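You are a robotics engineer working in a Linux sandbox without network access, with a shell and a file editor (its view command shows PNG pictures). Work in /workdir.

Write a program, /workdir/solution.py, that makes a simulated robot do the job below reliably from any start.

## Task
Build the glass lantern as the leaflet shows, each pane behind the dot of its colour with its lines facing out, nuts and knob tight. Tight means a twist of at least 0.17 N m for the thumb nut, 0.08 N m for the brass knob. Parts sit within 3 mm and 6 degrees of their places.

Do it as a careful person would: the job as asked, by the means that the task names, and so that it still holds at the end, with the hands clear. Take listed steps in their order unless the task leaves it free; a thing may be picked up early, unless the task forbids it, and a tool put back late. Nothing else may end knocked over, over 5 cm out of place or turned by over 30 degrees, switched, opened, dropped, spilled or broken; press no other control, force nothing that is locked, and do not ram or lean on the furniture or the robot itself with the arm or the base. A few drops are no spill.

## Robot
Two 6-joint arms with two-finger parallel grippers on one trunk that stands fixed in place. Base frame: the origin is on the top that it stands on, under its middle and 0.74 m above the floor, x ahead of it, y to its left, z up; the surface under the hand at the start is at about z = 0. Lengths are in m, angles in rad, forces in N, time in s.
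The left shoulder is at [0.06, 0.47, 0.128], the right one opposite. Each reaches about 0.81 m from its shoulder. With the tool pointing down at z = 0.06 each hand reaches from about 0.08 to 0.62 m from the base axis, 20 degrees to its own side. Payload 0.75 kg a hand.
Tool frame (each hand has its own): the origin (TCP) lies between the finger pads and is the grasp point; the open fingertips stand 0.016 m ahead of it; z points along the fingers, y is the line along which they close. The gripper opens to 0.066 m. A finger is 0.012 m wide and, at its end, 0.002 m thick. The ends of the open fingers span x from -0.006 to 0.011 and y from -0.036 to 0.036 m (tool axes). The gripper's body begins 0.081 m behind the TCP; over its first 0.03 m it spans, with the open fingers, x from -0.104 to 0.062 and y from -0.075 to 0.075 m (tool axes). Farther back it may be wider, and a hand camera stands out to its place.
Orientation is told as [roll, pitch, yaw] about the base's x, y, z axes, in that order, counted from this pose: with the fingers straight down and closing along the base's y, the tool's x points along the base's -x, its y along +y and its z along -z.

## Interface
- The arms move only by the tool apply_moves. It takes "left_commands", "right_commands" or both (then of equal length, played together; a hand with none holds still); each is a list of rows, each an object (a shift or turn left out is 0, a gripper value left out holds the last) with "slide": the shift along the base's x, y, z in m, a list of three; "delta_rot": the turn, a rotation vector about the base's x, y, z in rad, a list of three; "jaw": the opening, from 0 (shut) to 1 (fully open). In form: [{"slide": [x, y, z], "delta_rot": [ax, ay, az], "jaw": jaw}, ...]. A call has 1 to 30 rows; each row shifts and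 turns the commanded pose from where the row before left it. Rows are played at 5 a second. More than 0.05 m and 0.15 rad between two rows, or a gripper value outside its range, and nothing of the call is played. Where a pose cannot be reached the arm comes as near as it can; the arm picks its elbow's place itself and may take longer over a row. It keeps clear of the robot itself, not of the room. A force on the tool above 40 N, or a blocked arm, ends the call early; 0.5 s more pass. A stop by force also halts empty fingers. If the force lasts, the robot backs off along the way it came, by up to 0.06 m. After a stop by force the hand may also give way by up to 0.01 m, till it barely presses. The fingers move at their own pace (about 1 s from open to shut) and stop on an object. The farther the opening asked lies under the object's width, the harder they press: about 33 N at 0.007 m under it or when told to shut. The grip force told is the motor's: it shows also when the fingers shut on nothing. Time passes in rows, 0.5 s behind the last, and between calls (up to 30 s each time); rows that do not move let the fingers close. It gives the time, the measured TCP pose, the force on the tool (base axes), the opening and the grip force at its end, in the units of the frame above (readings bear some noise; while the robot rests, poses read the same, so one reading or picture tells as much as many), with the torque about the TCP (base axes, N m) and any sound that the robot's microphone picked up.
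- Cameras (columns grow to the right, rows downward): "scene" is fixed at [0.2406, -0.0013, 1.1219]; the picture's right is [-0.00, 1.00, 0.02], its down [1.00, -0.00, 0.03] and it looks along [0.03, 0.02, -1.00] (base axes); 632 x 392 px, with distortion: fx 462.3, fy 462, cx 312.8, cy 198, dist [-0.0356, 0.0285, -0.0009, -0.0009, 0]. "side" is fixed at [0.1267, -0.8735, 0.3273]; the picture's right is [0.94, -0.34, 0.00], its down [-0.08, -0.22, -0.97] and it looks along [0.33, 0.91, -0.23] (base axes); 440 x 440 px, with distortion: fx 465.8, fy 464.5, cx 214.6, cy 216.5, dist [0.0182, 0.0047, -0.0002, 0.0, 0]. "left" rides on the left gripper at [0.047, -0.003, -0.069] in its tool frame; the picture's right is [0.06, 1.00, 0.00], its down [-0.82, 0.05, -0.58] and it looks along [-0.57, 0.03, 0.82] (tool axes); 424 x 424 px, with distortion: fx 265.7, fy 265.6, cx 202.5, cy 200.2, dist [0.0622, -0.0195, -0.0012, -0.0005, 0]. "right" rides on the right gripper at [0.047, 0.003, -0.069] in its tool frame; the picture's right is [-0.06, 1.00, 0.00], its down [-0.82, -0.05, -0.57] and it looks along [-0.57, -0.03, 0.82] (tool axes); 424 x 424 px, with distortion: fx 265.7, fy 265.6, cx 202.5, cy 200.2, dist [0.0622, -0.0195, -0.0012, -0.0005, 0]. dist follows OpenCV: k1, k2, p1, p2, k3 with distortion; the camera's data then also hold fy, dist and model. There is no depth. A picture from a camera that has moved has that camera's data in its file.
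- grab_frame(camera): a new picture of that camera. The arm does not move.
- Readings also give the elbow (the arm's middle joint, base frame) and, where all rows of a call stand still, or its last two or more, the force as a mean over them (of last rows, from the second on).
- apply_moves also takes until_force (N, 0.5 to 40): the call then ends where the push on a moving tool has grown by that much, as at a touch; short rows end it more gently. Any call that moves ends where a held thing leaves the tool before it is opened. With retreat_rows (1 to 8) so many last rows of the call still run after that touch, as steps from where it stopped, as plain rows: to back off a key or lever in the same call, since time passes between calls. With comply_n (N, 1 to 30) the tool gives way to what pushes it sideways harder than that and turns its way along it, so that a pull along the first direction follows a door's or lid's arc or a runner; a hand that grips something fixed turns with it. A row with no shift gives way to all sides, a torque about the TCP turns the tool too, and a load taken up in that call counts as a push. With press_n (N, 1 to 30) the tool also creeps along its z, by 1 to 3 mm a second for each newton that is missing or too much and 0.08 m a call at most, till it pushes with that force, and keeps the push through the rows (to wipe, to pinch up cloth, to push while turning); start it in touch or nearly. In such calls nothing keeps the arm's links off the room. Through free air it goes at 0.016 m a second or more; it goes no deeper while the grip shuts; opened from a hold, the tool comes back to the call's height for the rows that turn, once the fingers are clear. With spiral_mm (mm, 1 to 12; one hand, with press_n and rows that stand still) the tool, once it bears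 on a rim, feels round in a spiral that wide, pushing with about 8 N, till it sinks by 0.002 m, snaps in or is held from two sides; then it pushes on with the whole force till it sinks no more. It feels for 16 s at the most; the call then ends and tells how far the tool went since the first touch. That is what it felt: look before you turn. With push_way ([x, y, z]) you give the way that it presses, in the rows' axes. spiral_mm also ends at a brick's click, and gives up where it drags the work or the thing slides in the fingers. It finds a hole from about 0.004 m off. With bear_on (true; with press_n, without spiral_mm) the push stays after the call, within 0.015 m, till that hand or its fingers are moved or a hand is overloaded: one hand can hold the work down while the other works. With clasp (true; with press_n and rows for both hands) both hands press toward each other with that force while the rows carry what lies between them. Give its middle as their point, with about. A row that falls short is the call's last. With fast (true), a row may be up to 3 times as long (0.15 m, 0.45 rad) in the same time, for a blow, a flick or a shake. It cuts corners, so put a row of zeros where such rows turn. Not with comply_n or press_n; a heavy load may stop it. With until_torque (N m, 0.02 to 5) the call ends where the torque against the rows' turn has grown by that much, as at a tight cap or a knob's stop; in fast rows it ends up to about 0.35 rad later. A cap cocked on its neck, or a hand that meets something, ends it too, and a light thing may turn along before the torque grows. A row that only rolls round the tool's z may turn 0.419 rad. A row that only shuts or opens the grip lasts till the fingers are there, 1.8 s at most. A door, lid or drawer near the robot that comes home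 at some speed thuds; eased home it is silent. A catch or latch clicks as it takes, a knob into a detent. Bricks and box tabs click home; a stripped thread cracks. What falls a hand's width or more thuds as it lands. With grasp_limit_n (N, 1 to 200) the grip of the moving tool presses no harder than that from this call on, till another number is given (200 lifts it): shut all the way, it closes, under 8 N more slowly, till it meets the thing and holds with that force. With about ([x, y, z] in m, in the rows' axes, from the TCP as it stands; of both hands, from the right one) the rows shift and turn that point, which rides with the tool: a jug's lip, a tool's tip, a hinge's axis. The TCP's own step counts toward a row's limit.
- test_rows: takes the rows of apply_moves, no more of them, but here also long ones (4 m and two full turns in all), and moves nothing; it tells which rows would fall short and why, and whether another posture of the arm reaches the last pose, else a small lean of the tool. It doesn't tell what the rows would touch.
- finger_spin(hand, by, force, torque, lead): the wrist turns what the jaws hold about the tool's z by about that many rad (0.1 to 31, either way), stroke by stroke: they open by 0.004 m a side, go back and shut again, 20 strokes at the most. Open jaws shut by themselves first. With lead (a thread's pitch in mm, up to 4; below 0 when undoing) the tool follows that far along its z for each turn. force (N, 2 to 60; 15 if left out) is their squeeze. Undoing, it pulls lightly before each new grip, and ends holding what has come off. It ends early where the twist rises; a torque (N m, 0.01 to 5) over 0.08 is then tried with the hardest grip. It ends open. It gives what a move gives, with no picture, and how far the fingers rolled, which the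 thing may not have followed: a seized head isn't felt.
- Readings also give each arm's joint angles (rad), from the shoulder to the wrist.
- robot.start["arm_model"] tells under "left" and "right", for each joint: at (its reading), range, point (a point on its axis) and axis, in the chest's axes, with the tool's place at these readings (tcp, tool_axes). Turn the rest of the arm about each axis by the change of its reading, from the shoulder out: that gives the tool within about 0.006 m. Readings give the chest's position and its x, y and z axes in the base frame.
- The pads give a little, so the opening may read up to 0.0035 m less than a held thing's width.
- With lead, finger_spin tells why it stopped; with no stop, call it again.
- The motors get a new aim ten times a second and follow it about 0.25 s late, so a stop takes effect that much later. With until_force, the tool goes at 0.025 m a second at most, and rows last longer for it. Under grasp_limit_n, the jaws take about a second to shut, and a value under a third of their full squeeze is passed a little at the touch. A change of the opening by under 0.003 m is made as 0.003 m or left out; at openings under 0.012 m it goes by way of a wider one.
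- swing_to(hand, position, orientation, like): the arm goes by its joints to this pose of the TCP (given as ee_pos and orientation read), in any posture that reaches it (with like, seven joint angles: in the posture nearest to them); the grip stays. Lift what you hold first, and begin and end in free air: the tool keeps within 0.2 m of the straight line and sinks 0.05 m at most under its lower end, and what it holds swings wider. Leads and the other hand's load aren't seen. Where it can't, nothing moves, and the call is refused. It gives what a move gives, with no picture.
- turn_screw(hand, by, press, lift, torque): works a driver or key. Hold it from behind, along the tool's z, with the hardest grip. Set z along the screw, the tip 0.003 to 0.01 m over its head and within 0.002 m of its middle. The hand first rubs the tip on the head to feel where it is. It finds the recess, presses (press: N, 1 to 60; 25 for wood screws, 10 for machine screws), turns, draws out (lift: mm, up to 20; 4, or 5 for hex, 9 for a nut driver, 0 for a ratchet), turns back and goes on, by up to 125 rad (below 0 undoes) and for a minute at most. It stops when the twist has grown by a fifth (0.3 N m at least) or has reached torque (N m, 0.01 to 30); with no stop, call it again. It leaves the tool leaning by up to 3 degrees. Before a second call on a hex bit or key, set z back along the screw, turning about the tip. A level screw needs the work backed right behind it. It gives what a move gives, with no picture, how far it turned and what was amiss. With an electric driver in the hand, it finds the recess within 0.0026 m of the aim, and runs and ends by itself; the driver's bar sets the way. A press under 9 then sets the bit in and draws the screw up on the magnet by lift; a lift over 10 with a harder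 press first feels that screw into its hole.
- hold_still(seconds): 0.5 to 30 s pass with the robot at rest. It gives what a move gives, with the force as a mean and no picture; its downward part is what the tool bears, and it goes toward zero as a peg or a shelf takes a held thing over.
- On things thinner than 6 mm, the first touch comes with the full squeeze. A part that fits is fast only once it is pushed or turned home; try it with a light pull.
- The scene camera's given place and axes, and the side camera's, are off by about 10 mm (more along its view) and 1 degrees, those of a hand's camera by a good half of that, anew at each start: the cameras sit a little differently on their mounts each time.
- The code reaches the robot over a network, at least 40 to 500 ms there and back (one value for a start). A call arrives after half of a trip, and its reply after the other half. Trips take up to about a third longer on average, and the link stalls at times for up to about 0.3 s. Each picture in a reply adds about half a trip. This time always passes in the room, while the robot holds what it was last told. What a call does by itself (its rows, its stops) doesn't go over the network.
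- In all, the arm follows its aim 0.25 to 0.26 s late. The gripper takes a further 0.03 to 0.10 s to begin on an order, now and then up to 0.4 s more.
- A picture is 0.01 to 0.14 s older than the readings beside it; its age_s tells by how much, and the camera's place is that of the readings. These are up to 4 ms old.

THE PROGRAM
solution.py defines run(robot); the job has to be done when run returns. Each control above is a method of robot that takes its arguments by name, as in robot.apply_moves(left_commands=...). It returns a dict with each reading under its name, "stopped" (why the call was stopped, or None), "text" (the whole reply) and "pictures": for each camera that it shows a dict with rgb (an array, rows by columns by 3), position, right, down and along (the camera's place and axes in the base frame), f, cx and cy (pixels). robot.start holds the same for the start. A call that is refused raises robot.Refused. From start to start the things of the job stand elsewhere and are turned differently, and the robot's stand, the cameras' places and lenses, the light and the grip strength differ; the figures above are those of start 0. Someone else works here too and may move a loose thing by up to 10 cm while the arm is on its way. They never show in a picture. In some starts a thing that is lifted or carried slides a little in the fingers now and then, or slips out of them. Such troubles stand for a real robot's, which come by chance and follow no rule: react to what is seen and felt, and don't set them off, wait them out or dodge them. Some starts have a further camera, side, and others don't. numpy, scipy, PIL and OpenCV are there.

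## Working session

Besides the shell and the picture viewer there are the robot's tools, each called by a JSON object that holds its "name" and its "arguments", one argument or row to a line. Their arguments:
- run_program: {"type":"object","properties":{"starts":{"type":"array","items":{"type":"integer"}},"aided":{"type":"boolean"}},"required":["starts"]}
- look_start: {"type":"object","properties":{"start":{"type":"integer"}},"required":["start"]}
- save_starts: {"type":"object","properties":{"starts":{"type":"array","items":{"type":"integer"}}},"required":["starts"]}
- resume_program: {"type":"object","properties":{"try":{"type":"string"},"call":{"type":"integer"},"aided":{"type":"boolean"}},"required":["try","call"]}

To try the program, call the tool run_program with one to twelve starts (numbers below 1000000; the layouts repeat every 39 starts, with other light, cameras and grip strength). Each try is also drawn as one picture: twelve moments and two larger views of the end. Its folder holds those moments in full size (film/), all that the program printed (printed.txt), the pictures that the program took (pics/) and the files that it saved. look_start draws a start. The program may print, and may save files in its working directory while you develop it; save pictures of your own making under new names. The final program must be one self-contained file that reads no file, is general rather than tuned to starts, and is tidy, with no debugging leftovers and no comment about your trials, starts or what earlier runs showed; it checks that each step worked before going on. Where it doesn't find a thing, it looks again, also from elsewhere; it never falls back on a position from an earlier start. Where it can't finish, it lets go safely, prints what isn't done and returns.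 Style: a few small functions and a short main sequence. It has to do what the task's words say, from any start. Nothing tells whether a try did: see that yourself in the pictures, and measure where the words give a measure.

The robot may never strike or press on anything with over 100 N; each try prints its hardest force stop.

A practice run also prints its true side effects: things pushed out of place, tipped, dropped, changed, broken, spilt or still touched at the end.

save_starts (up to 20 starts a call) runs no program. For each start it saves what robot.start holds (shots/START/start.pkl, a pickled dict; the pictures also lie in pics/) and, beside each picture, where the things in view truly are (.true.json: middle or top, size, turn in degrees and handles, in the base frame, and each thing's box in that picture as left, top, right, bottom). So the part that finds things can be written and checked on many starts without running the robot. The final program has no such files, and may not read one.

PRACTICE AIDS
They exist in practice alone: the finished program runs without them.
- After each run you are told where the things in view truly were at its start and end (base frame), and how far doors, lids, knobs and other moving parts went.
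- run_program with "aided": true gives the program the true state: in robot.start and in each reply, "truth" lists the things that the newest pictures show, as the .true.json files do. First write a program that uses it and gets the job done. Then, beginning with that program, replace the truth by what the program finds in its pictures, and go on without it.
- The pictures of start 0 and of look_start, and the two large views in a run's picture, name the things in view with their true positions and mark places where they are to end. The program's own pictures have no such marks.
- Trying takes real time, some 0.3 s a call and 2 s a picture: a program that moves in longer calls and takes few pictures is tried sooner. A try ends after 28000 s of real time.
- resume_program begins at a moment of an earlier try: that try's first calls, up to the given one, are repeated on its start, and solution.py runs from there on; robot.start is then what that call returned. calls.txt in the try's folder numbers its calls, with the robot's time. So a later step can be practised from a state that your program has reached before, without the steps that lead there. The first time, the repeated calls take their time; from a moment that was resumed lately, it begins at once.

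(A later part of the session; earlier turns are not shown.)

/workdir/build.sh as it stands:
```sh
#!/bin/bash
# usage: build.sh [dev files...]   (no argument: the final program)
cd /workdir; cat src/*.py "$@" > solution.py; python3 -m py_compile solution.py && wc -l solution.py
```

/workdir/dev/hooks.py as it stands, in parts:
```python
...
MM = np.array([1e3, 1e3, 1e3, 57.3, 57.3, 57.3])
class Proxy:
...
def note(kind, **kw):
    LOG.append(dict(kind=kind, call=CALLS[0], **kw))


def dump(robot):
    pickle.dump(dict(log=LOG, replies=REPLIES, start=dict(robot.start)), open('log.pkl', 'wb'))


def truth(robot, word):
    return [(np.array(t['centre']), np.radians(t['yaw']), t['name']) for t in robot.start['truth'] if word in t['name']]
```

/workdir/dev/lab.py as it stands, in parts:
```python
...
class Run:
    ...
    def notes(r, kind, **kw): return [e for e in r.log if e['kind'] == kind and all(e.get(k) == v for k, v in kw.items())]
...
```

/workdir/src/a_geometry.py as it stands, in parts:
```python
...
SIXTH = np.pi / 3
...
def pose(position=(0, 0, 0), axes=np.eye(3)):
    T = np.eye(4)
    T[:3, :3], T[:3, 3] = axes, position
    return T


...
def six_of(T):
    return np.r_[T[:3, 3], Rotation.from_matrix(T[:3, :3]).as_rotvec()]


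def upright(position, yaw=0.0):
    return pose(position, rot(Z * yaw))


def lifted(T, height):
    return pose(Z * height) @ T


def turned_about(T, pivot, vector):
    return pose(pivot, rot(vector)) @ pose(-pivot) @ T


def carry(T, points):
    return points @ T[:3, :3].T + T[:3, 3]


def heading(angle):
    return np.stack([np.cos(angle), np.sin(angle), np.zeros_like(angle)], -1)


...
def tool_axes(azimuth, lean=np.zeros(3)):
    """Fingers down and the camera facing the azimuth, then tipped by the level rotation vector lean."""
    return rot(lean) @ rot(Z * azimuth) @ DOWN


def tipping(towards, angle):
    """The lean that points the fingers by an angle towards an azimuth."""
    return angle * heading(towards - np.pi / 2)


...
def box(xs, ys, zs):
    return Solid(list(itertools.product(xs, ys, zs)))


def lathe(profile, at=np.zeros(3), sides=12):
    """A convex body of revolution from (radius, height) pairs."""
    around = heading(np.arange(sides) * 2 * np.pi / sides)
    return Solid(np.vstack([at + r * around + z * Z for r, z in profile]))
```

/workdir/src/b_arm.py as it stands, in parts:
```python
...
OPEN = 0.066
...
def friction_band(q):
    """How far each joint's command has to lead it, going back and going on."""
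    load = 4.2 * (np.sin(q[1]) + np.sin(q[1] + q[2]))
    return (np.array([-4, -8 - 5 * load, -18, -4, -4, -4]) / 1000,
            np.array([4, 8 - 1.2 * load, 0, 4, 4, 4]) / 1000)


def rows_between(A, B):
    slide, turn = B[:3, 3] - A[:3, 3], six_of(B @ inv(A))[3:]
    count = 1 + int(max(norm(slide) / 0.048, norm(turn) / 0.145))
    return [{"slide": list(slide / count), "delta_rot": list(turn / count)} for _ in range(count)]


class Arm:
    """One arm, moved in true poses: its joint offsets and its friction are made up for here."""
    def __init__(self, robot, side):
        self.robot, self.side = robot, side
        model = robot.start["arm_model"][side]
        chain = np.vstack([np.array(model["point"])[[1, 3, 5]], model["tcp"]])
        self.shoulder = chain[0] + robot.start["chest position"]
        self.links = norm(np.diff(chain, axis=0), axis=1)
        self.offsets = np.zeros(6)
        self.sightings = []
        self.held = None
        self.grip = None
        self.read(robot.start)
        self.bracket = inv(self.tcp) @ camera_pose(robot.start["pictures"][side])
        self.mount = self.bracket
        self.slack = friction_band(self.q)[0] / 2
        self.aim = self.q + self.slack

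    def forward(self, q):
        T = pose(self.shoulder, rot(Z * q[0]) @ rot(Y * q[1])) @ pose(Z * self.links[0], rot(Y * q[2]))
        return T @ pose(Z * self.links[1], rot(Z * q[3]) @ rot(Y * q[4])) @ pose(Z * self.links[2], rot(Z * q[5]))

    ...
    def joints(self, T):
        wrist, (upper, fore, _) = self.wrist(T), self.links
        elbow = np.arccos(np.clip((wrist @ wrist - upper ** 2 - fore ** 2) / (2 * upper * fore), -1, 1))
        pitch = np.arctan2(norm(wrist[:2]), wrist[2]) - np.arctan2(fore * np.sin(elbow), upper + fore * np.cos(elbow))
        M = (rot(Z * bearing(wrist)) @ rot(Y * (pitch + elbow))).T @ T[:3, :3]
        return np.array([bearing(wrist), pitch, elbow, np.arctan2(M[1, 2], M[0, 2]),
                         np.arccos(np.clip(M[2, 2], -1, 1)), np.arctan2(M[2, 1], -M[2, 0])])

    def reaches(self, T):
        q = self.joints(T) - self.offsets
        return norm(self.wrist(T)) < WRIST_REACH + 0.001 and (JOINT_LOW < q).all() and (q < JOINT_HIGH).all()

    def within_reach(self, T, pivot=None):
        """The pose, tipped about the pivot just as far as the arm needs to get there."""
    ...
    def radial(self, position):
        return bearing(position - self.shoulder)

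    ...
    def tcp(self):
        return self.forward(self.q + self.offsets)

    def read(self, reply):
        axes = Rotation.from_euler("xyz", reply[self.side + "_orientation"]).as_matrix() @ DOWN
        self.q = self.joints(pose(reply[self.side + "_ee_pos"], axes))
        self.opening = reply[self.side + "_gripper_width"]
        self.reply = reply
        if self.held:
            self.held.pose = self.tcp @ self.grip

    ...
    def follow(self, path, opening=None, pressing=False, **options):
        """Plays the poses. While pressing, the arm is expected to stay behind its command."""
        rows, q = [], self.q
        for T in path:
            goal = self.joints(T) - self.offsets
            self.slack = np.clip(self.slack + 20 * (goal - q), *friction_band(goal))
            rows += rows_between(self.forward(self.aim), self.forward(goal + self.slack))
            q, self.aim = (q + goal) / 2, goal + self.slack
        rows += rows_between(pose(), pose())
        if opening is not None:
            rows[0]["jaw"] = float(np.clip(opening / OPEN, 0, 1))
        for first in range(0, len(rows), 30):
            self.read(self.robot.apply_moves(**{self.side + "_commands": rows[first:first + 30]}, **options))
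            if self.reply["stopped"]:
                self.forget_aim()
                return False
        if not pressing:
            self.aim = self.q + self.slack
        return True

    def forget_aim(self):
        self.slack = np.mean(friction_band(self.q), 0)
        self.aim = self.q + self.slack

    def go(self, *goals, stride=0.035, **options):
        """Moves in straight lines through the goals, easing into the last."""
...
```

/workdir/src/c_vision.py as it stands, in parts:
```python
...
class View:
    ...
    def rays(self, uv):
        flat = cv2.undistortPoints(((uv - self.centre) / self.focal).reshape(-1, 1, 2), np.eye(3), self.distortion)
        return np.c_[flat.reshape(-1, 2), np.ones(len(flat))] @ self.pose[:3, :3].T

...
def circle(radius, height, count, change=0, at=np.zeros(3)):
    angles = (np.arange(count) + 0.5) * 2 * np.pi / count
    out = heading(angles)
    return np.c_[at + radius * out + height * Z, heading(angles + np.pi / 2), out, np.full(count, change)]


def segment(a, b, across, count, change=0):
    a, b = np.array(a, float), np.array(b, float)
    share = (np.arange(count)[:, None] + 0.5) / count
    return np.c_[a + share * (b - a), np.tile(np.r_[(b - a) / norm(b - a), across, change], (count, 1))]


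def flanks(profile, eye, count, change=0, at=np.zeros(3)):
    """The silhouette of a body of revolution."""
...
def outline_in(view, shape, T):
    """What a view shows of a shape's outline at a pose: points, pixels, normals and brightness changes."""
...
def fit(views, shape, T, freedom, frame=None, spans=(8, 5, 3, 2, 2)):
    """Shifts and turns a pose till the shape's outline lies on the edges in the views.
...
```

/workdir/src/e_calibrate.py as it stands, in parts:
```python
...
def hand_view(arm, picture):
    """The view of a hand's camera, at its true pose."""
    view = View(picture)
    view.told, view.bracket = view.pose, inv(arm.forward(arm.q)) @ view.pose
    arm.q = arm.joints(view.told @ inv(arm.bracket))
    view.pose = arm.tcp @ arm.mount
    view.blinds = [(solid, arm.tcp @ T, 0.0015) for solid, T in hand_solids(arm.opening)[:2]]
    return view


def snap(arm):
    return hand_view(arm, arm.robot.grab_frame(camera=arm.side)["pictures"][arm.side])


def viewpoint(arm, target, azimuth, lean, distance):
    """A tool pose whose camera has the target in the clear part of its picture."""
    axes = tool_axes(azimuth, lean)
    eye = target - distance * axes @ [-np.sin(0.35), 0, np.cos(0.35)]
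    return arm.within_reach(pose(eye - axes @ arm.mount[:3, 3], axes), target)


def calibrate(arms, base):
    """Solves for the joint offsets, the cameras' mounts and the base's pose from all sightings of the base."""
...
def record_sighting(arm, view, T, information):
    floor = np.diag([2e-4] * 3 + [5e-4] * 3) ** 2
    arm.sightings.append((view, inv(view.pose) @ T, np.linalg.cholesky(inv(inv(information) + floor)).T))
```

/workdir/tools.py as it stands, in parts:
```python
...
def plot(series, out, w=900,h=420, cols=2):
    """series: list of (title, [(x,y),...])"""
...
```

View /workdir/tmp/m1.png

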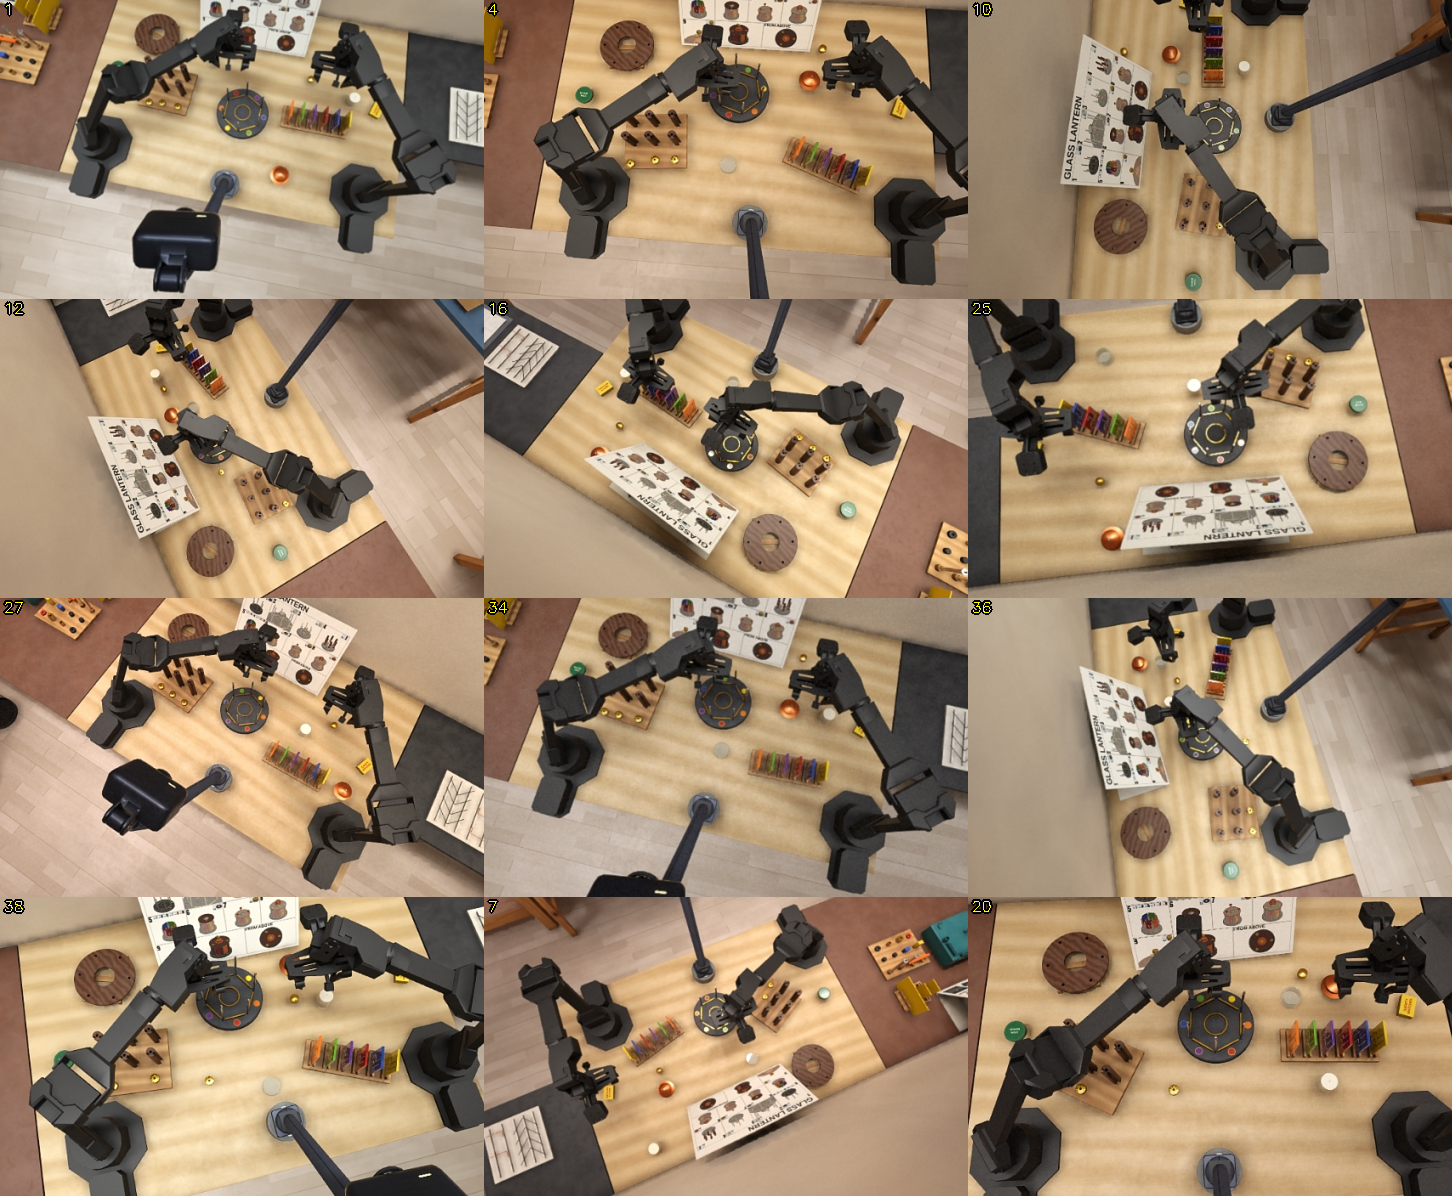

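```bash
cd /workdir; cat > src/d_shapes.py <<'EOF'


# ---------------------------------------------------------------- the parts

COLOURS = ["red", "orange", "yellow", "green", "blue", "purple"]
BASE_RADIUS, BASE_TOP, RAIL_TOP = 0.095, 0.018, 0.0226
POST_HEIGHT, PANE_HEIGHT, RING_HEIGHT = 0.106, 0.1, 0.008
ROD_CIRCLE = 0.0718
PANE_CIRCLE = ROD_CIRCLE * np.cos(SIXTH / 2)
RODS = [ROD_CIRCLE * heading((k + 0.5) * SIXTH) for k in range(6)]
ROD_TOPS = [0.131, 0.143] * 3


class Shape:
    def __init__(self, outline, *solids):
        self.outline, self.solids = outline, solids


def base_outline(eye):
    rim = circle(BASE_RADIUS, BASE_TOP - 0.0033, 90, 1)
    rim[(rim[:, 6:9] * (eye - rim[:, :3])).sum(1) > 0, 2] = 0
    lines = [rim]
    for k in range(6):
        out, along = heading(k * SIXTH), heading(k * SIXTH + np.pi / 2)
        lines.append(circle(0.0096, BASE_TOP + 0.0003, 14, -1, 0.0795 * out))
        for side in (1, -1):
            middle = (PANE_CIRCLE + side * 0.002) * out + RAIL_TOP * Z
            lines.append(segment(middle - 0.026 * along, middle + 0.026 * along, side * out, 8, -1))
    return np.vstack(lines)


def post_outline(eye):
    """The grooves open a sixth of a turn to either side of the post's x axis."""
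    skin = np.vstack([circle(0.012, POST_HEIGHT, 40), circle(0.012, 0, 24),
                      flanks([(0.012, 0), (0.012, POST_HEIGHT)], eye, 20)])
    lines, top = [circle(0.0034, POST_HEIGHT, 14, 1)], POST_HEIGHT * Z
    for angle in (SIXTH, -SIXTH):
        out, along = heading(angle), heading(angle + np.pi / 2)
        skin = skin[skin[:, 6:9] @ out < 0.95]
        lines.append(segment(0.006 * out - 0.003 * along + top, 0.006 * out + 0.003 * along + top, out, 6))
        for wall in (0.0035 * along, -0.0035 * along):
            lines.append(segment(0.0067 * out + wall + top, 0.011 * out + wall + top, -wall / norm(wall), 6))
            lines.append(segment(0.0115 * out + wall, 0.0115 * out + wall + top, -wall / norm(wall), 6))
    return np.vstack(lines + [skin])


def pane_outline(eye):
    """The lined face looks along the pane's y axis."""
    lines, top = [], PANE_HEIGHT * Z
    for side in (1, -1):
        face, end = side * 0.003 * Y, side * 0.029 * X
        for level in (0 * Z, top):
            lines.append(segment(level + face - 0.028 * X, level + face + 0.028 * X, side * Y, 16))
            lines.append(segment(level + end - 0.002 * Y, level + end + 0.002 * Y, side * X, 4))
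        lines += [segment(end + edge, end + edge + top, side * X, 12) for edge in (face, -face)]
    return np.vstack(lines)


def ring_outline(eye):
    lines = [circle(0.088, RING_HEIGHT, 72), circle(0.088, 0, 48), circle(0.0267, RING_HEIGHT, 32)]
    return np.vstack(lines + [circle(0.0036, RING_HEIGHT, 10, 1, rod) for rod in RODS])


def turned_shape(profiles, circles, solid=True):
    """A shape from convex (radius, height) profiles and its sharp rims as (radius, height)."""
    rims = [circle(r, z, 12 + int(r * 900)) for r, z in circles]
    return Shape(lambda eye: np.vstack(rims + [flanks(profile, eye, 8) for profile in profiles]),
                 *[lathe(profile, sides=16) for profile in profiles])


SHAPES = {
    "base": Shape(base_outline, lathe([(BASE_RADIUS, 0), (BASE_RADIUS, BASE_TOP - 0.0033)], sides=24),
                  *[lathe([(0.003, BASE_TOP), (0.003, top)], rod, 6) for rod, top in zip(RODS, ROD_TOPS)]),
    "cup": turned_shape([[(0.025, 0), (0.025, 0.032)]], [(0.025, 0), (0.025, 0.032), (0.0226, 0.032)]),
    "candle": turned_shape([[(0.0197, 0), (0.0197, 0.049)]], [(0.0197, 0), (0.0197, 0.049)]),
    "post": Shape(post_outline, lathe([(0.012, 0), (0.012, POST_HEIGHT)])),
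    "pane": Shape(pane_outline, box((-0.029, 0.029), (-0.003, 0.003), (0, PANE_HEIGHT))),
    "ring": Shape(ring_outline, lathe([(0.088, 0), (0.088, RING_HEIGHT)], sides=36)),
    "nut": turned_shape([[(0.0125, 0), (0.0125, 0.012)]], [(0.0125, 0), (0.0125, 0.012), (0.003, 0.012)]),
    "cap": turned_shape([[(0.034, 0.006), (0.034, 0.0075)], [(0.0213, 0), (0.0213, 0.0267)],
                         [(0.026, 0.0267), (0.003, 0.0376)], [(0.003, 0.0376), (0.003, 0.0445)]],
                        [(0.034, 0.0075), (0.026, 0.0267)]),
    "knob": turned_shape([[(0.0085, 0), (0.0085, 0.0105)], [(0.0125, 0.0105), (0.0125, 0.023), (0.001, 0.0295)]],
                         [(0.0085, 0), (0.0125, 0.0105), (0.0125, 0.023)]),
}


class Part:
    def __init__(self, kind, T, colour=None):
        self.kind, self.pose, self.colour = kind, T, colour

    @property
    def shape(self):
        return SHAPES[self.kind]
EOF
python3 - <<'EOF'
import re
s=open('src/b_arm.py').read()
s=s.replace("""        self.slack = friction_band(self.q)[0] / 2
        self.aim = self.q + self.slack
""","""        self.slack, self.bias = friction_band(self.q)[0] / 2, np.zeros(6)
        self.aim = self.q + self.slack
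""")
s=s.replace("""            rows += rows_between(self.forward(self.aim), self.forward(goal + self.slack))
            q, self.aim = (q + goal) / 2, goal + self.slack
""","""            rows += rows_between(self.forward(self.aim), self.forward(goal + self.slack + self.bias))
            q, self.aim = (q + goal) / 2, goal + self.slack + self.bias
""")
s=s.replace("""        if not pressing:
            self.aim = self.q + self.slack
""","""        if not pressing:
            self.bias = self.aim - self.q - self.slack
""")
s=s.replace("""        self.slack = np.mean(friction_band(self.q), 0)
        self.aim = self.q + self.slack
""","""        self.slack = np.mean(friction_band(self.q), 0)
        self.aim = self.q + self.slack + self.bias
""")
s+='''
    def jaws(self, opening, force=None):
        limit = {} if force is None else {"grasp_limit_n": force}
        self.read(self.robot.apply_moves(**{self.side + "_commands": [{"jaw": opening / OPEN}]}, **limit))
'''
open('src/b_arm.py','w').write(s)
s=open('src/e_calibrate.py').read()
s=s.replace("""    arm.q = arm.joints(view.told @ inv(arm.bracket))
""","""    q = arm.joints(view.told @ inv(arm.bracket))
    arm.bias, arm.q = arm.bias + arm.q - q, q
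""")
open('src/e_calibrate.py','w').write(s)
EOF
cat >> dev/hooks.py <<'EOF'


class _P(pickle.Pickler):
    def persistent_id(s, o):
        if isinstance(o, Proxy): return 'robot'
        if isinstance(o, type) and o.__name__ in ('Arm', 'Part', 'View', 'Bench', 'Solid', 'Shape') and globals().get(o.__name__) is o: return 'class ' + o.__name__
        if isinstance(o, np.ndarray) and o.size > 20000: return 'none'
        return None


def checkpoint(name, state):
    import io
    f = io.BytesIO(); _P(f).dump(state); note('checkpoint', name=name, blob=zlib.compress(f.getvalue()))
    print('== checkpoint', name, 'call', CALLS[0])


def restore(robot, blob):
    import io
    u = pickle.Unpickler(io.BytesIO(zlib.decompress(blob)))
    u.persistent_load = lambda k: robot if k == 'robot' else None if k == 'none' else globals()[k[6:]]
    return u.load()
EOF
cat > dev/common.py <<'EOF'


def coarse_shift(view, shape, T, rad=45):
    points, uv, n, change = outline_in(view, shape, T)
    G = cv2.GaussianBlur(view.image.max(2), (0, 0), 1.5)
    gx, gy = cv2.Sobel(G, cv2.CV_32F, 1, 0), cv2.Sobel(G, cv2.CV_32F, 0, 1); m = np.hypot(gx, gy) + 40
    gx, gy = np.pad(gx / m, rad), np.pad(gy / m, rad); S = np.zeros((2 * rad + 1,) * 2)
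    for (x, y), nn, sg in zip(uv.round().astype(int), n, change):
        d = gx[y:y + 2 * rad + 1, x:x + 2 * rad + 1] * nn[0] + gy[y:y + 2 * rad + 1, x:x + 2 * rad + 1] * nn[1]
        S += d * sg if sg else .5 * np.abs(d)
    y, x = np.unravel_index(S.argmax(), S.shape); c = uv.mean(0); a, b = view.rays(np.array([c, c + [x - rad, y - rad]]))
    return turned_about(T, view.pose[:3, 3], np.cross(a / norm(a), b / norm(b)))


def park(arm):
    p = arm.shoulder * [1, 1, 0] + [.19, .08 * np.sign(arm.shoulder[1]), .28]
    arm.go(arm.within_reach(pose(arm.tcp[:3, 3] * [1, 1, 0] + Z * max(.24, arm.tcp[2, 3]), arm.tcp[:3, :3])), pose(p, tool_axes(0.)))


def shot(arm, tag):
    v = snap(arm); note('view', tag=tag, side=arm.side, q=arm.q, pose=v.pose, tcp=arm.tcp, opening=arm.opening); return v


def err(G, T):
    return (np.r_[T[:3, 3] - G[:3, 3], six_of(T @ inv(G))[3:]] * MM).round(2)


def force(a):
    return np.round(a.reply[a.side + '_ft_force'], 1)


VIEWS = [(0, 0, .3, .30), (0, 0, .6, .36), (1.4, 0, .3, .28), (-1.4, 0, .3, .28), (0, 0, 0, .25), (2.6, 0, .6, .28), (.7, 1.2, .45, .27), (-.7, -1.2, .45, .27)]


def cal_arm(arms, a, base, views=VIEWS):
    out = []
    for az, tw, lean, d in views:
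        t = base.pose[:3, 3] + Z * .02; r = a.radial(t)
        G = viewpoint(a, t, r + az, tipping(r + tw, lean), d)
        if G[2, 3] < .175: G = a.within_reach(lifted(G, .175 - G[2, 3]))
        if not a.reaches(G): print('skip', az, tw, lean); continue
        a.go(G); v = shot(a, 'base')
        T = coarse_shift(v, base.shape, base.pose)
        T, share, H = fit([v], base.shape, T, [.02] * 3 + [.1] * 3)
        out.append('%.2f/%.1f' % (share, norm(six_of(inv(base.pose) @ T)[:3]) * 1e3))
        if share > .5: record_sighting(a, v, T, H); calibrate(arms, base)
    print(a.side, *out)


def run(robot):
    robot = Proxy(robot)
    try: main(robot)
    except Exception: traceback.print_exc(file=__import__('sys').stdout)
    dump(robot)
EOF
cat > dev/x3.py <<'EOF'


def main(robot):
    arms = L, R = Arm(robot, 'left'), Arm(robot, 'right')
    for a in arms: park(a)
    c, yaw, _ = truth(robot, 'base')[0]
    base = Part('base', upright(c * [1, 1, 0], yaw - np.pi / 2)); B0 = base.pose
    for a in arms:
        cal_arm(arms, a, base)
        if a is L: park(a)
    checkpoint('cal', (arms, base))
    a = R; goal = np.array([.21, -.035, 0])
    way = goal - base.pose[:3, 3]; way /= norm(way)
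    rod = max(carry(base.pose, np.array(RODS)), key=lambda p: p @ way)
    G = pose(rod + Z * .068, tool_axes(a.radial(rod)))
    a.go(a.within_reach(lifted(G, .11)), opening=.04)
    for h in (.1, .05, 0.):
        H = a.within_reach(lifted(G, h)); a.go(H); shot(a, 'down'); print('down', h, err(H, a.tcp))
        for i in range(3):
            a.go(H); e = err(H, a.tcp); shot(a, 'settle'); print('   ', e, err(H, a.tcp))
    a.jaws(0); print('opening', a.opening, a.reply['right_finger_force'], force(a)); bias = a.bias
    end = goal + way * ROD_CIRCLE + Z * .068
    for i in range(25):
        d = (end - a.tcp[:3, 3]) * [1, 1, 0]
        if norm(d) < .005: break
        p = a.tcp[:3, 3] * [1, 1, 0] + Z * .068 + d * min(1, .025 / norm(d))
        H = pose(p, tool_axes(a.radial(rod))); a.go(H, stride=.008)
        print(i, (a.tcp[:3, 3] * 1e3).round(), err(H, a.tcp), force(a), ((a.bias - bias) * 1e3).round())
    shot(a, 'dragged'); robot.grab_frame(camera='scene')
    H = a.tcp; a.bias = bias; a.follow([H], pressing=True); print('relaxed', err(H, a.tcp), force(a))
    a.jaws(.04); print('opened', err(H, a.tcp), force(a))
    a.go(a.within_reach(lifted(a.tcp, .12))); shot(a, 'after'); park(a)
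EOF
./build.sh dev/hooks.py dev/common.py dev/x3.py
```

```text
694 solution.py
```

{"name": "run_program", "arguments": {
  "starts": [20],
  "aided": true
}}

```text
start 20: the program ran to its end; ended at 118 s after 66 calls; force stops 0; side effects: none; picture: runs/011_start20/film.png
truly, at the start (base frame, m): slate lantern base middle [0.349, -0.008, 0.072], turned -64.0 degrees; grooved post middle [0.278, 0.355, 0.067], turned -26.0 degrees; grooved post middle [0.249, 0.296, 0.067], turned -26.0 degrees; grooved post middle [0.221, 0.238, 0.067], turned -26.0 degrees; grooved post middle [0.332, 0.328, 0.067], turned -26.0 degrees; grooved post middle [0.303, 0.27, 0.067], turned -26.0 degrees; grooved post middle [0.275, 0.211, 0.067], turned -26.0 degrees; red pane middle [0.286, -0.309, 0.062], turned 177.0 degrees; orange pane middle [0.292, -0.189, 0.062], turned 177.0 degrees; yellow pane middle [0.282, -0.388, 0.062], turned 177.0 degrees; green pane middle [0.29, -0.229, 0.062], turned 177.0 degrees; blue pane middle [0.284, -0.349, 0.062], turned 177.0 degrees; purple pane middle [0.288, -0.269, 0.062], turned 177.0 degrees; glass candle cup middle [0.415, -0.204, 0.016], turned 130.0 degrees; votive candle middle [0.188, -0.265, 0.025], turned -42.0 degrees; top ring middle [0.54, 0.353, 0.02], turned -82.0 degrees
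truly, at the end (base frame, m): slate lantern base middle [0.26, -0.016, 0.072], turned -57.0 degrees; grooved post middle [0.278, 0.355, 0.067], turned -26.0 degrees; grooved post middle [0.249, 0.296, 0.067], turned -26.0 degrees; grooved post middle [0.221, 0.238, 0.067], turned -26.0 degrees; grooved post middle [0.332, 0.328, 0.067], turned -26.0 degrees; grooved post middle [0.303, 0.27, 0.067], turned -26.0 degrees; grooved post middle [0.275, 0.211, 0.067], turned -26.0 degrees; red pane middle [0.286, -0.309, 0.062], turned 177.0 degrees; orange pane middle [0.292, -0.189, 0.062], turned 177.0 degrees; yellow pane middle [0.282, -0.388, 0.062], turned 177.0 degrees; green pane middle [0.29, -0.229, 0.062], turned 177.0 degrees; blue pane middle [0.284, -0.349, 0.062], turned 177.0 degrees; purple pane middle [0.288, -0.269, 0.062], turned 177.0 degrees; glass candle cup middle [0.415, -0.204, 0.016], turned 130.0 degrees; votive candle middle [0.188, -0.265, 0.025], turned -42.0 degrees; top ring middle [0.54, 0.353, 0.02], turned -82.0 degrees
left 0.99/14.3 0.95/3.4 0.98/8.0 1.00/0.3 1.00/0.8 0.94/1.3 0.95/1.5 0.99/1.4
right 0.32/27.8 0.56/22.1 1.00/16.4 0.98/5.7 0.99/2.9 0.99/1.3 0.99/0.4 0.95/0.1
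== checkpoint cal call 35
down 0.1 [-0.02 -0.91  1.98  0.16 -0.03 -0.14]
    [ 0.97 -0.93  1.58  0.11 -0.24  0.36] [ 0.75 -1.03  1.04  0.07 -0.22  0.35]
    [-1.43  0.97 -2.71 -0.3   0.16 -0.03] [-1.9   0.84 -2.99 -0.33  0.24 -0.03]
    [ 3.19 -0.44  3.87  0.46 -0.66 -0.04] [ 2.86 -0.38  3.65  0.41 -0.58 -0.02]
down 0.05 [-3.61  0.09 -5.26 -0.38  0.64 -0.18]
    [ 4.14  0.81  4.39  0.22 -0.28 -0.09] [ 4.02  0.73  4.46  0.17 -0.3  -0.09]
    [-2.84 -0.49 -0.18  0.12  0.09 -0.15] [-2.91 -0.67 -0.43  0.08  0.11 -0.18]
    [ 3.62 -1.78 -2.93 -0.28  0.07  0.39] [ 3.16 -1.62 -3.33 -0.37  0.1   0.38]
down 0.0 [-2.33  3.75 -1.39 -0.01  0.19 -0.04]
    [ 4.48 -2.22  1.42  0.26 -0.38 -0.05] [ 4.09 -2.23  1.11  0.21 -0.35 -0.07]
    [-4.48  2.    0.47 -0.01  0.22 -0.03] [-4.85  2.27 -0.07 -0.08  0.28 -0.05]
    [ 2.56 -1.21  1.73  0.04 -0.14 -0.14] [ 2.5  -1.16  1.61  0.01 -0.16 -0.1 ]
opening 0.0057 23.8 [ 4.5 15.3 -0.9]
0 [266. -10.  69.] [10.63 -1.99  1.34  0.5  -0.81 -0.89] [17.6 21.   0. ] [17.  2.  0. 10. 11. -1.]
1 [245. -21.  68.] [ 2.24 -2.63  0.14 -0.23 -0.59 -0.39] [16.3 17.5 -1. ] [ 19.   8.  -9.  21.  14. -10.]
2 [222. -29.  69.] [ 1.03 -1.69  0.89 -0.03  0.   -0.1 ] [16.4 18.2 -0.1] [ 22.  13. -13.  22.  14.  -8.]
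3 [198. -35.  69.] [ 0.05 -0.1   1.38 -0.07  0.22 -0.46] [14.1  7.9  3.8] [ 24.  13.  -9.  18.   7. -13.]
  [66] STOP apply_moves stopped in row 4 (right hand): the held thing left the tool; the commanded pose is now the measured one
Traceback (most recent call last):
  File "solution.py", line 660, in run
    try: main(robot)
         ~~~~^^^^^^^
  File "solution.py", line 689, in main
    H = pose(p, tool_axes(a.radial(rod))); a.go(H, stride=.008)
                                           ~~~~^^^^^^^^^^^^^^^^
  File "solution.py", line 268, in go
    raise Trouble(self.reply["stopped"])
<run_path>.Trouble: stopped in row 4 (right hand): the held thing left the tool; the commanded pose is now the measured one
```

View /workdir/runs/011_start20/film.png

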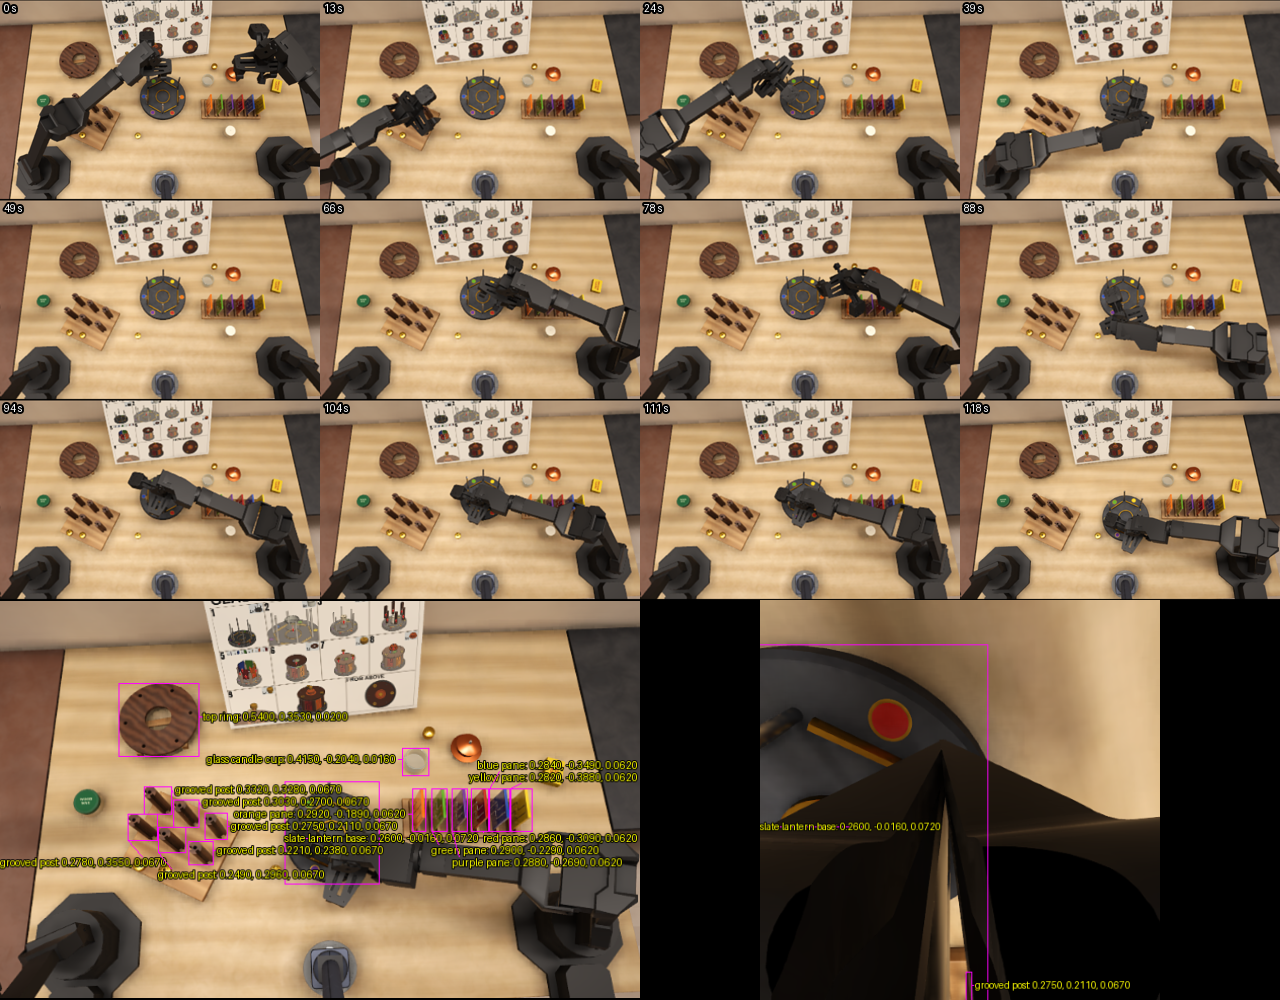

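```bash
cd /workdir; cat > dev/x4.py <<'EOF'


def main(robot):
    arms = L, R = Arm(robot, 'left'), Arm(robot, 'right')
    for a in arms: park(a)
    for a, G in ((R, pose([.3, -.06, .22], tool_axes(.5))), (L, pose([.3, .25, .2], tool_axes(-.5)))):
        a.go(G); aim0 = a.aim - a.slack
        def to(*ds, tag):
            rows = []
            for d in ds:
                n = aim0 + d * np.array([.5, 1, -.7, .5, .5, .5]); rows += rows_between(a.forward(a.aim), a.forward(n)); a.aim = n
            a.read(robot.apply_moves(**{a.side + '_commands': rows})); q1 = a.q; t = a.reply['time']; snap(a)
            note('stair', tag=tag, side=a.side, aim=a.aim, q=a.q, q1=q1, t=t, f=a.reply[a.side + '_ft_force'])
        to(.05, tag='a')
        for d in [.04, .03, .02, .01, 0, -.01, -.02, -.03, -.04, -.05, -.04, -.03, -.02, -.01, 0, .01, .02, .03, .04, .05]: to(d, tag='a')
        for s in (1, -1):
            to(s * .05, tag='b'); to(*[s * .045 * (1 - i / 12) * (-1) ** (i + 1) for i in range(13)], tag='b')
        park(a)
EOF
./build.sh dev/hooks.py dev/common.py dev/x4.py; tail -8 runs/011_start20/calls.txt | cut -c1-250
```

```text
680 solution.py
59 107.8 s apply_moves
60 107.9 s grab_frame
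61 109.1 s apply_moves
62 110.6 s apply_moves
63 112.6 s apply_moves
64 114.2 s apply_moves
65 115.7 s apply_moves
66 117.6 s apply_moves
```

{"name": "run_program", "arguments": {
  "starts": [20,0,41]
}}

```text
start 20: the program ran to its end; ended at 75 s after 106 calls; force stops 0; side effects: none; picture: runs/012_start20/film.png
truly, at the start (base frame, m): slate lantern base middle [0.349, -0.008, 0.072], turned -64.0 degrees; grooved post middle [0.278, 0.355, 0.067], turned -26.0 degrees; grooved post middle [0.249, 0.296, 0.067], turned -26.0 degrees; grooved post middle [0.221, 0.238, 0.067], turned -26.0 degrees; grooved post middle [0.332, 0.328, 0.067], turned -26.0 degrees; grooved post middle [0.303, 0.27, 0.067], turned -26.0 degrees; grooved post middle [0.275, 0.211, 0.067], turned -26.0 degrees; red pane middle [0.286, -0.309, 0.062], turned 177.0 degrees; orange pane middle [0.292, -0.189, 0.062], turned 177.0 degrees; yellow pane middle [0.282, -0.388, 0.062], turned 177.0 degrees; green pane middle [0.29, -0.229, 0.062], turned 177.0 degrees; blue pane middle [0.284, -0.349, 0.062], turned 177.0 degrees; purple pane middle [0.288, -0.269, 0.062], turned 177.0 degrees; glass candle cup middle [0.415, -0.204, 0.016], turned 130.0 degrees; votive candle middle [0.188, -0.265, 0.025], turned -42.0 degrees; top ring middle [0.54, 0.353, 0.02], turned -82.0 degrees
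truly, at the end (base frame, m): slate lantern base middle [0.349, -0.008, 0.072], turned -64.0 degrees; grooved post middle [0.278, 0.355, 0.067], turned -26.0 degrees; grooved post middle [0.249, 0.296, 0.067], turned -26.0 degrees; grooved post middle [0.221, 0.238, 0.067], turned -26.0 degrees; grooved post middle [0.332, 0.328, 0.067], turned -26.0 degrees; grooved post middle [0.303, 0.27, 0.067], turned -26.0 degrees; grooved post middle [0.275, 0.211, 0.067], turned -26.0 degrees; red pane middle [0.286, -0.309, 0.062], turned 177.0 degrees; orange pane middle [0.292, -0.189, 0.062], turned 177.0 degrees; yellow pane middle [0.282, -0.388, 0.062], turned 177.0 degrees; green pane middle [0.29, -0.229, 0.062], turned 177.0 degrees; blue pane middle [0.284, -0.349, 0.062], turned 177.0 degrees; purple pane middle [0.288, -0.269, 0.062], turned 177.0 degrees; glass candle cup middle [0.415, -0.204, 0.016], turned 130.0 degrees; votive candle middle [0.188, -0.265, 0.025], turned -42.0 degrees; top ring middle [0.54, 0.353, 0.02], turned -82.0 degrees

start 0: the program ran to its end; ended at 116 s after 106 calls; force stops 0; side effects: none; picture: runs/012_start0/film.png
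truly, at the start (base frame, m): slate lantern base middle [0.256, -0.02, 0.072], turned 170.0 degrees; grooved post middle [0.31, 0.352, 0.067], turned 8.0 degrees; grooved post middle [0.319, 0.288, 0.067], turned 8.0 degrees; grooved post middle [0.328, 0.224, 0.067], turned 8.0 degrees; grooved post middle [0.369, 0.361, 0.067], turned 8.0 degrees; grooved post middle [0.378, 0.297, 0.067], turned 8.0 degrees; grooved post middle [0.388, 0.232, 0.067], turned 8.0 degrees; red pane middle [0.263, -0.309, 0.062], turned -167.0 degrees; orange pane middle [0.235, -0.192, 0.062], turned -167.0 degrees; yellow pane middle [0.281, -0.386, 0.062], turned -167.0 degrees; green pane middle [0.244, -0.231, 0.062], turned -167.0 degrees; blue pane middle [0.272, -0.348, 0.062], turned -167.0 degrees; purple pane middle [0.254, -0.27, 0.062], turned -167.0 degrees; glass candle cup middle [0.416, -0.177, 0.016], turned -16.0 degrees; votive candle middle [0.399, -0.393, 0.025], turned 49.0 degrees; top ring middle [0.558, 0.368, 0.02], turned -112.0 degrees
truly, at the end (base frame, m): slate lantern base middle [0.256, -0.02, 0.072], turned 170.0 degrees; grooved post middle [0.31, 0.352, 0.067], turned 8.0 degrees; grooved post middle [0.319, 0.288, 0.067], turned 8.0 degrees; grooved post middle [0.328, 0.224, 0.067], turned 8.0 degrees; grooved post middle [0.369, 0.361, 0.067], turned 8.0 degrees; grooved post middle [0.378, 0.297, 0.067], turned 8.0 degrees; grooved post middle [0.388, 0.232, 0.067], turned 8.0 degrees; red pane middle [0.263, -0.309, 0.062], turned -167.0 degrees; orange pane middle [0.235, -0.192, 0.062], turned -167.0 degrees; yellow pane middle [0.281, -0.386, 0.062], turned -167.0 degrees; green pane middle [0.244, -0.231, 0.062], turned -167.0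 degrees; blue pane middle [0.272, -0.348, 0.062], turned -167.0 degrees; purple pane middle [0.254, -0.27, 0.062], turned -167.0 degrees; glass candle cup middle [0.416, -0.177, 0.016], turned -16.0 degrees; votive candle middle [0.399, -0.393, 0.025], turned 49.0 degrees; top ring middle [0.558, 0.368, 0.02], turned -112.0 degrees

start 41: the program ran to its end; ended at 99 s after 106 calls; force stops 0; side effects: none; picture: runs/012_start41/film.png
truly, at the start (base frame, m): slate lantern base middle [0.374, 0.027, 0.072], turned 104.0 degrees; grooved post middle [0.268, 0.34, 0.067], turned 9.0 degrees; grooved post middle [0.277, 0.276, 0.067], turned 9.0 degrees; grooved post middle [0.287, 0.212, 0.067], turned 9.0 degrees; grooved post middle [0.327, 0.35, 0.067], turned 9.0 degrees; grooved post middle [0.337, 0.285, 0.067], turned 9.0 degrees; grooved post middle [0.346, 0.221, 0.067], turned 9.0 degrees; red pane middle [0.302, -0.329, 0.062], turned 163.0 degrees; orange pane middle [0.338, -0.214, 0.062], turned 163.0 degrees; yellow pane middle [0.279, -0.405, 0.062], turned 163.0 degrees; green pane middle [0.326, -0.253, 0.062], turned 163.0 degrees; blue pane middle [0.291, -0.367, 0.062], turned 163.0 degrees; purple pane middle [0.314, -0.291, 0.062], turned 163.0 degrees; glass candle cup middle [0.172, -0.188, 0.016], turned 38.0 degrees; votive candle middle [0.452, -0.258, 0.025], turned -65.0 degrees; top ring middle [0.528, 0.345, 0.02], turned -108.0 degrees
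truly, at the end (base frame, m): slate lantern base middle [0.374, 0.027, 0.072], turned 104.0 degrees; grooved post middle [0.268, 0.34, 0.067], turned 9.0 degrees; grooved post middle [0.277, 0.276, 0.067], turned 9.0 degrees; grooved post middle [0.287, 0.212, 0.067], turned 9.0 degrees; grooved post middle [0.327, 0.35, 0.067], turned 9.0 degrees; grooved post middle [0.337, 0.285, 0.067], turned 9.0 degrees; grooved post middle [0.346, 0.221, 0.067], turned 9.0 degrees; red pane middle [0.302, -0.329, 0.062], turned 163.0 degrees; orange pane middle [0.338, -0.214, 0.062], turned 163.0 degrees; yellow pane middle [0.279, -0.405, 0.062], turned 163.0 degrees; green pane middle [0.326, -0.253, 0.062], turned 163.0 degrees; blue pane middle [0.291, -0.367, 0.062], turned 163.0 degrees; purple pane middle [0.314, -0.291, 0.062], turned 163.0 degrees; glass candle cup middle [0.172, -0.188, 0.016], turned 38.0 degrees; votive candle middle [0.452, -0.258, 0.025], turned -65.0 degrees; top ring middle [0.528, 0.345, 0.02], turned -108.0 degrees
```

```bash
cd /workdir; cat > tmp/a.py <<'EOF'
from dev.lab import *
S=[]
for j in range(6):
    L=[]
    for st in (20,0,41):
        r=Run('012_start%d'%st)
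        for side in ('right','left'):
            E=r.notes('stair',side=side,tag='a');A=np.array([e['aim'] for e in E]);Q=np.array([e['q'] for e in E])
            L.append(((A[:,j]-A[5,j])*1e3,(A[:,j]-Q[:,j]-(A[:,j]-Q[:,j]).mean())*1e3))
            if j==0:
                B=r.notes('stair',side=side,tag='b');print(st,side,'dither',[((e['aim']-e['q']-(A-Q).mean(0))*1e3).round(1) for e in B[1::2]], 'dt',round(E[5]['t']-E[4]['t'],2))
    S.append(('joint %d aim-q vs aim'%j,L))
plot(S,'tmp/m1.png',500,300,3)
EOF
PYTHONPATH=. python3 tmp/a.py
```

```text
Traceback (most recent call last):
  File "/workdir/tmp/a.py", line 1, in <module>
    from dev.lab import *
  File "/workdir/dev/lab.py", line 1, in <module>
    import pickle, glob, numpy as np, cv2, sys
ModuleNotFoundError: No module named 'cv2'
```

View /workdir/tmp/m1.png

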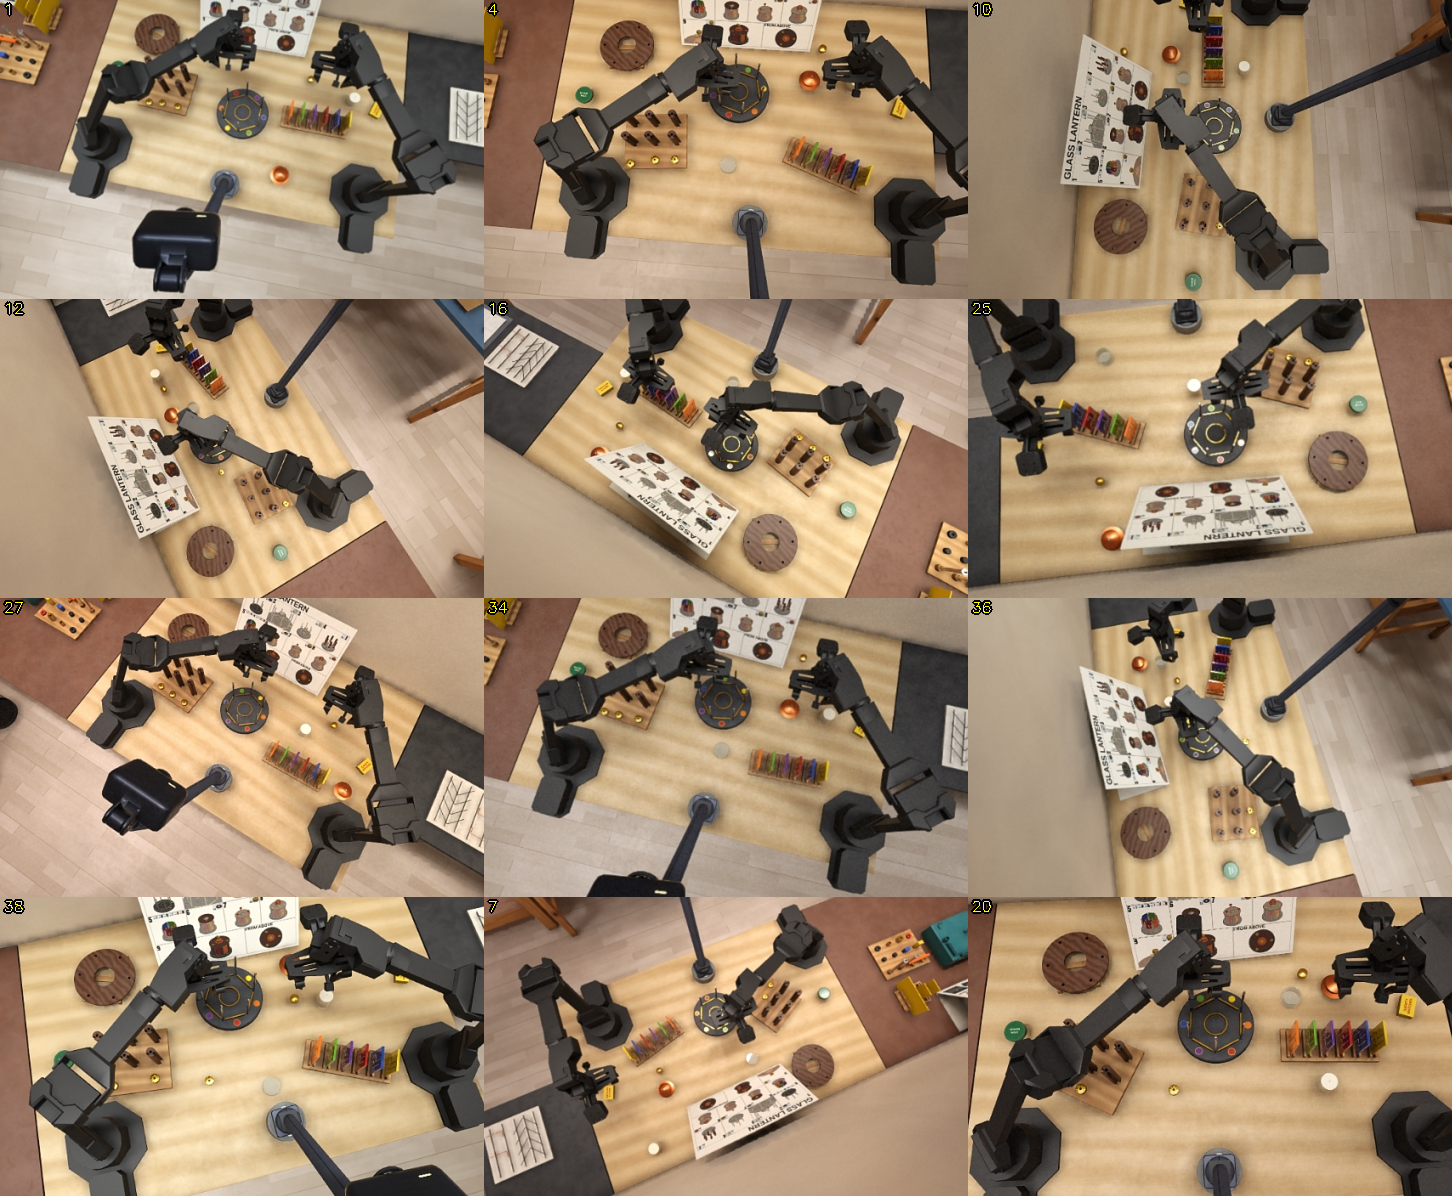

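```bash
cd /workdir; cat > py <<'EOF'
#!/bin/bash
cd /workdir; rm -f tmp/m1.png; PYTHONPATH=$PYTHONPATH:/workdir python3 "$@"
EOF
chmod +x py; ./py tmp/a.py
```

```text
20 right dither [array([ 1.6, -7.4, -0.8, -1.6,  2.4,  4.2]), array([ 0.4,  0.5,  2.5, -2.2, -0.4,  1.5])] dt 0.8
20 left dither [array([ 1. , -1.1,  0.6, -2.6,  0.1,  0.7]), array([ 4.2,  4.4,  4.5, -2.5, -5.6,  3.9])] dt 0.8
0 right dither [array([-1.1, -2.6,  1.9, -0.2, -3.2, -1.3]), array([-2.1,  0.7,  4.3,  0.6, -2.3, -2.5])] dt 1.7
0 left dither [array([-0.4, -3.5,  0.8,  1.6, -0.4,  1.5]), array([-0.7,  2.3,  1. ,  0.3, -0.7,  1.9])] dt 1.6
41 right dither [array([-4.9, -0.9, -5.3,  1.9,  1.9, -4.5]), array([-0.9, -4.1,  1.2, -0.1,  3.8, -0.9])] dt 1.4
41 left dither [array([-1.6, -0.4, -1.4,  0.1, -1.3, -2.1]), array([-1.7,  0.5, -1.9,  1. , -2.4, -2.8])] dt 1.3
```

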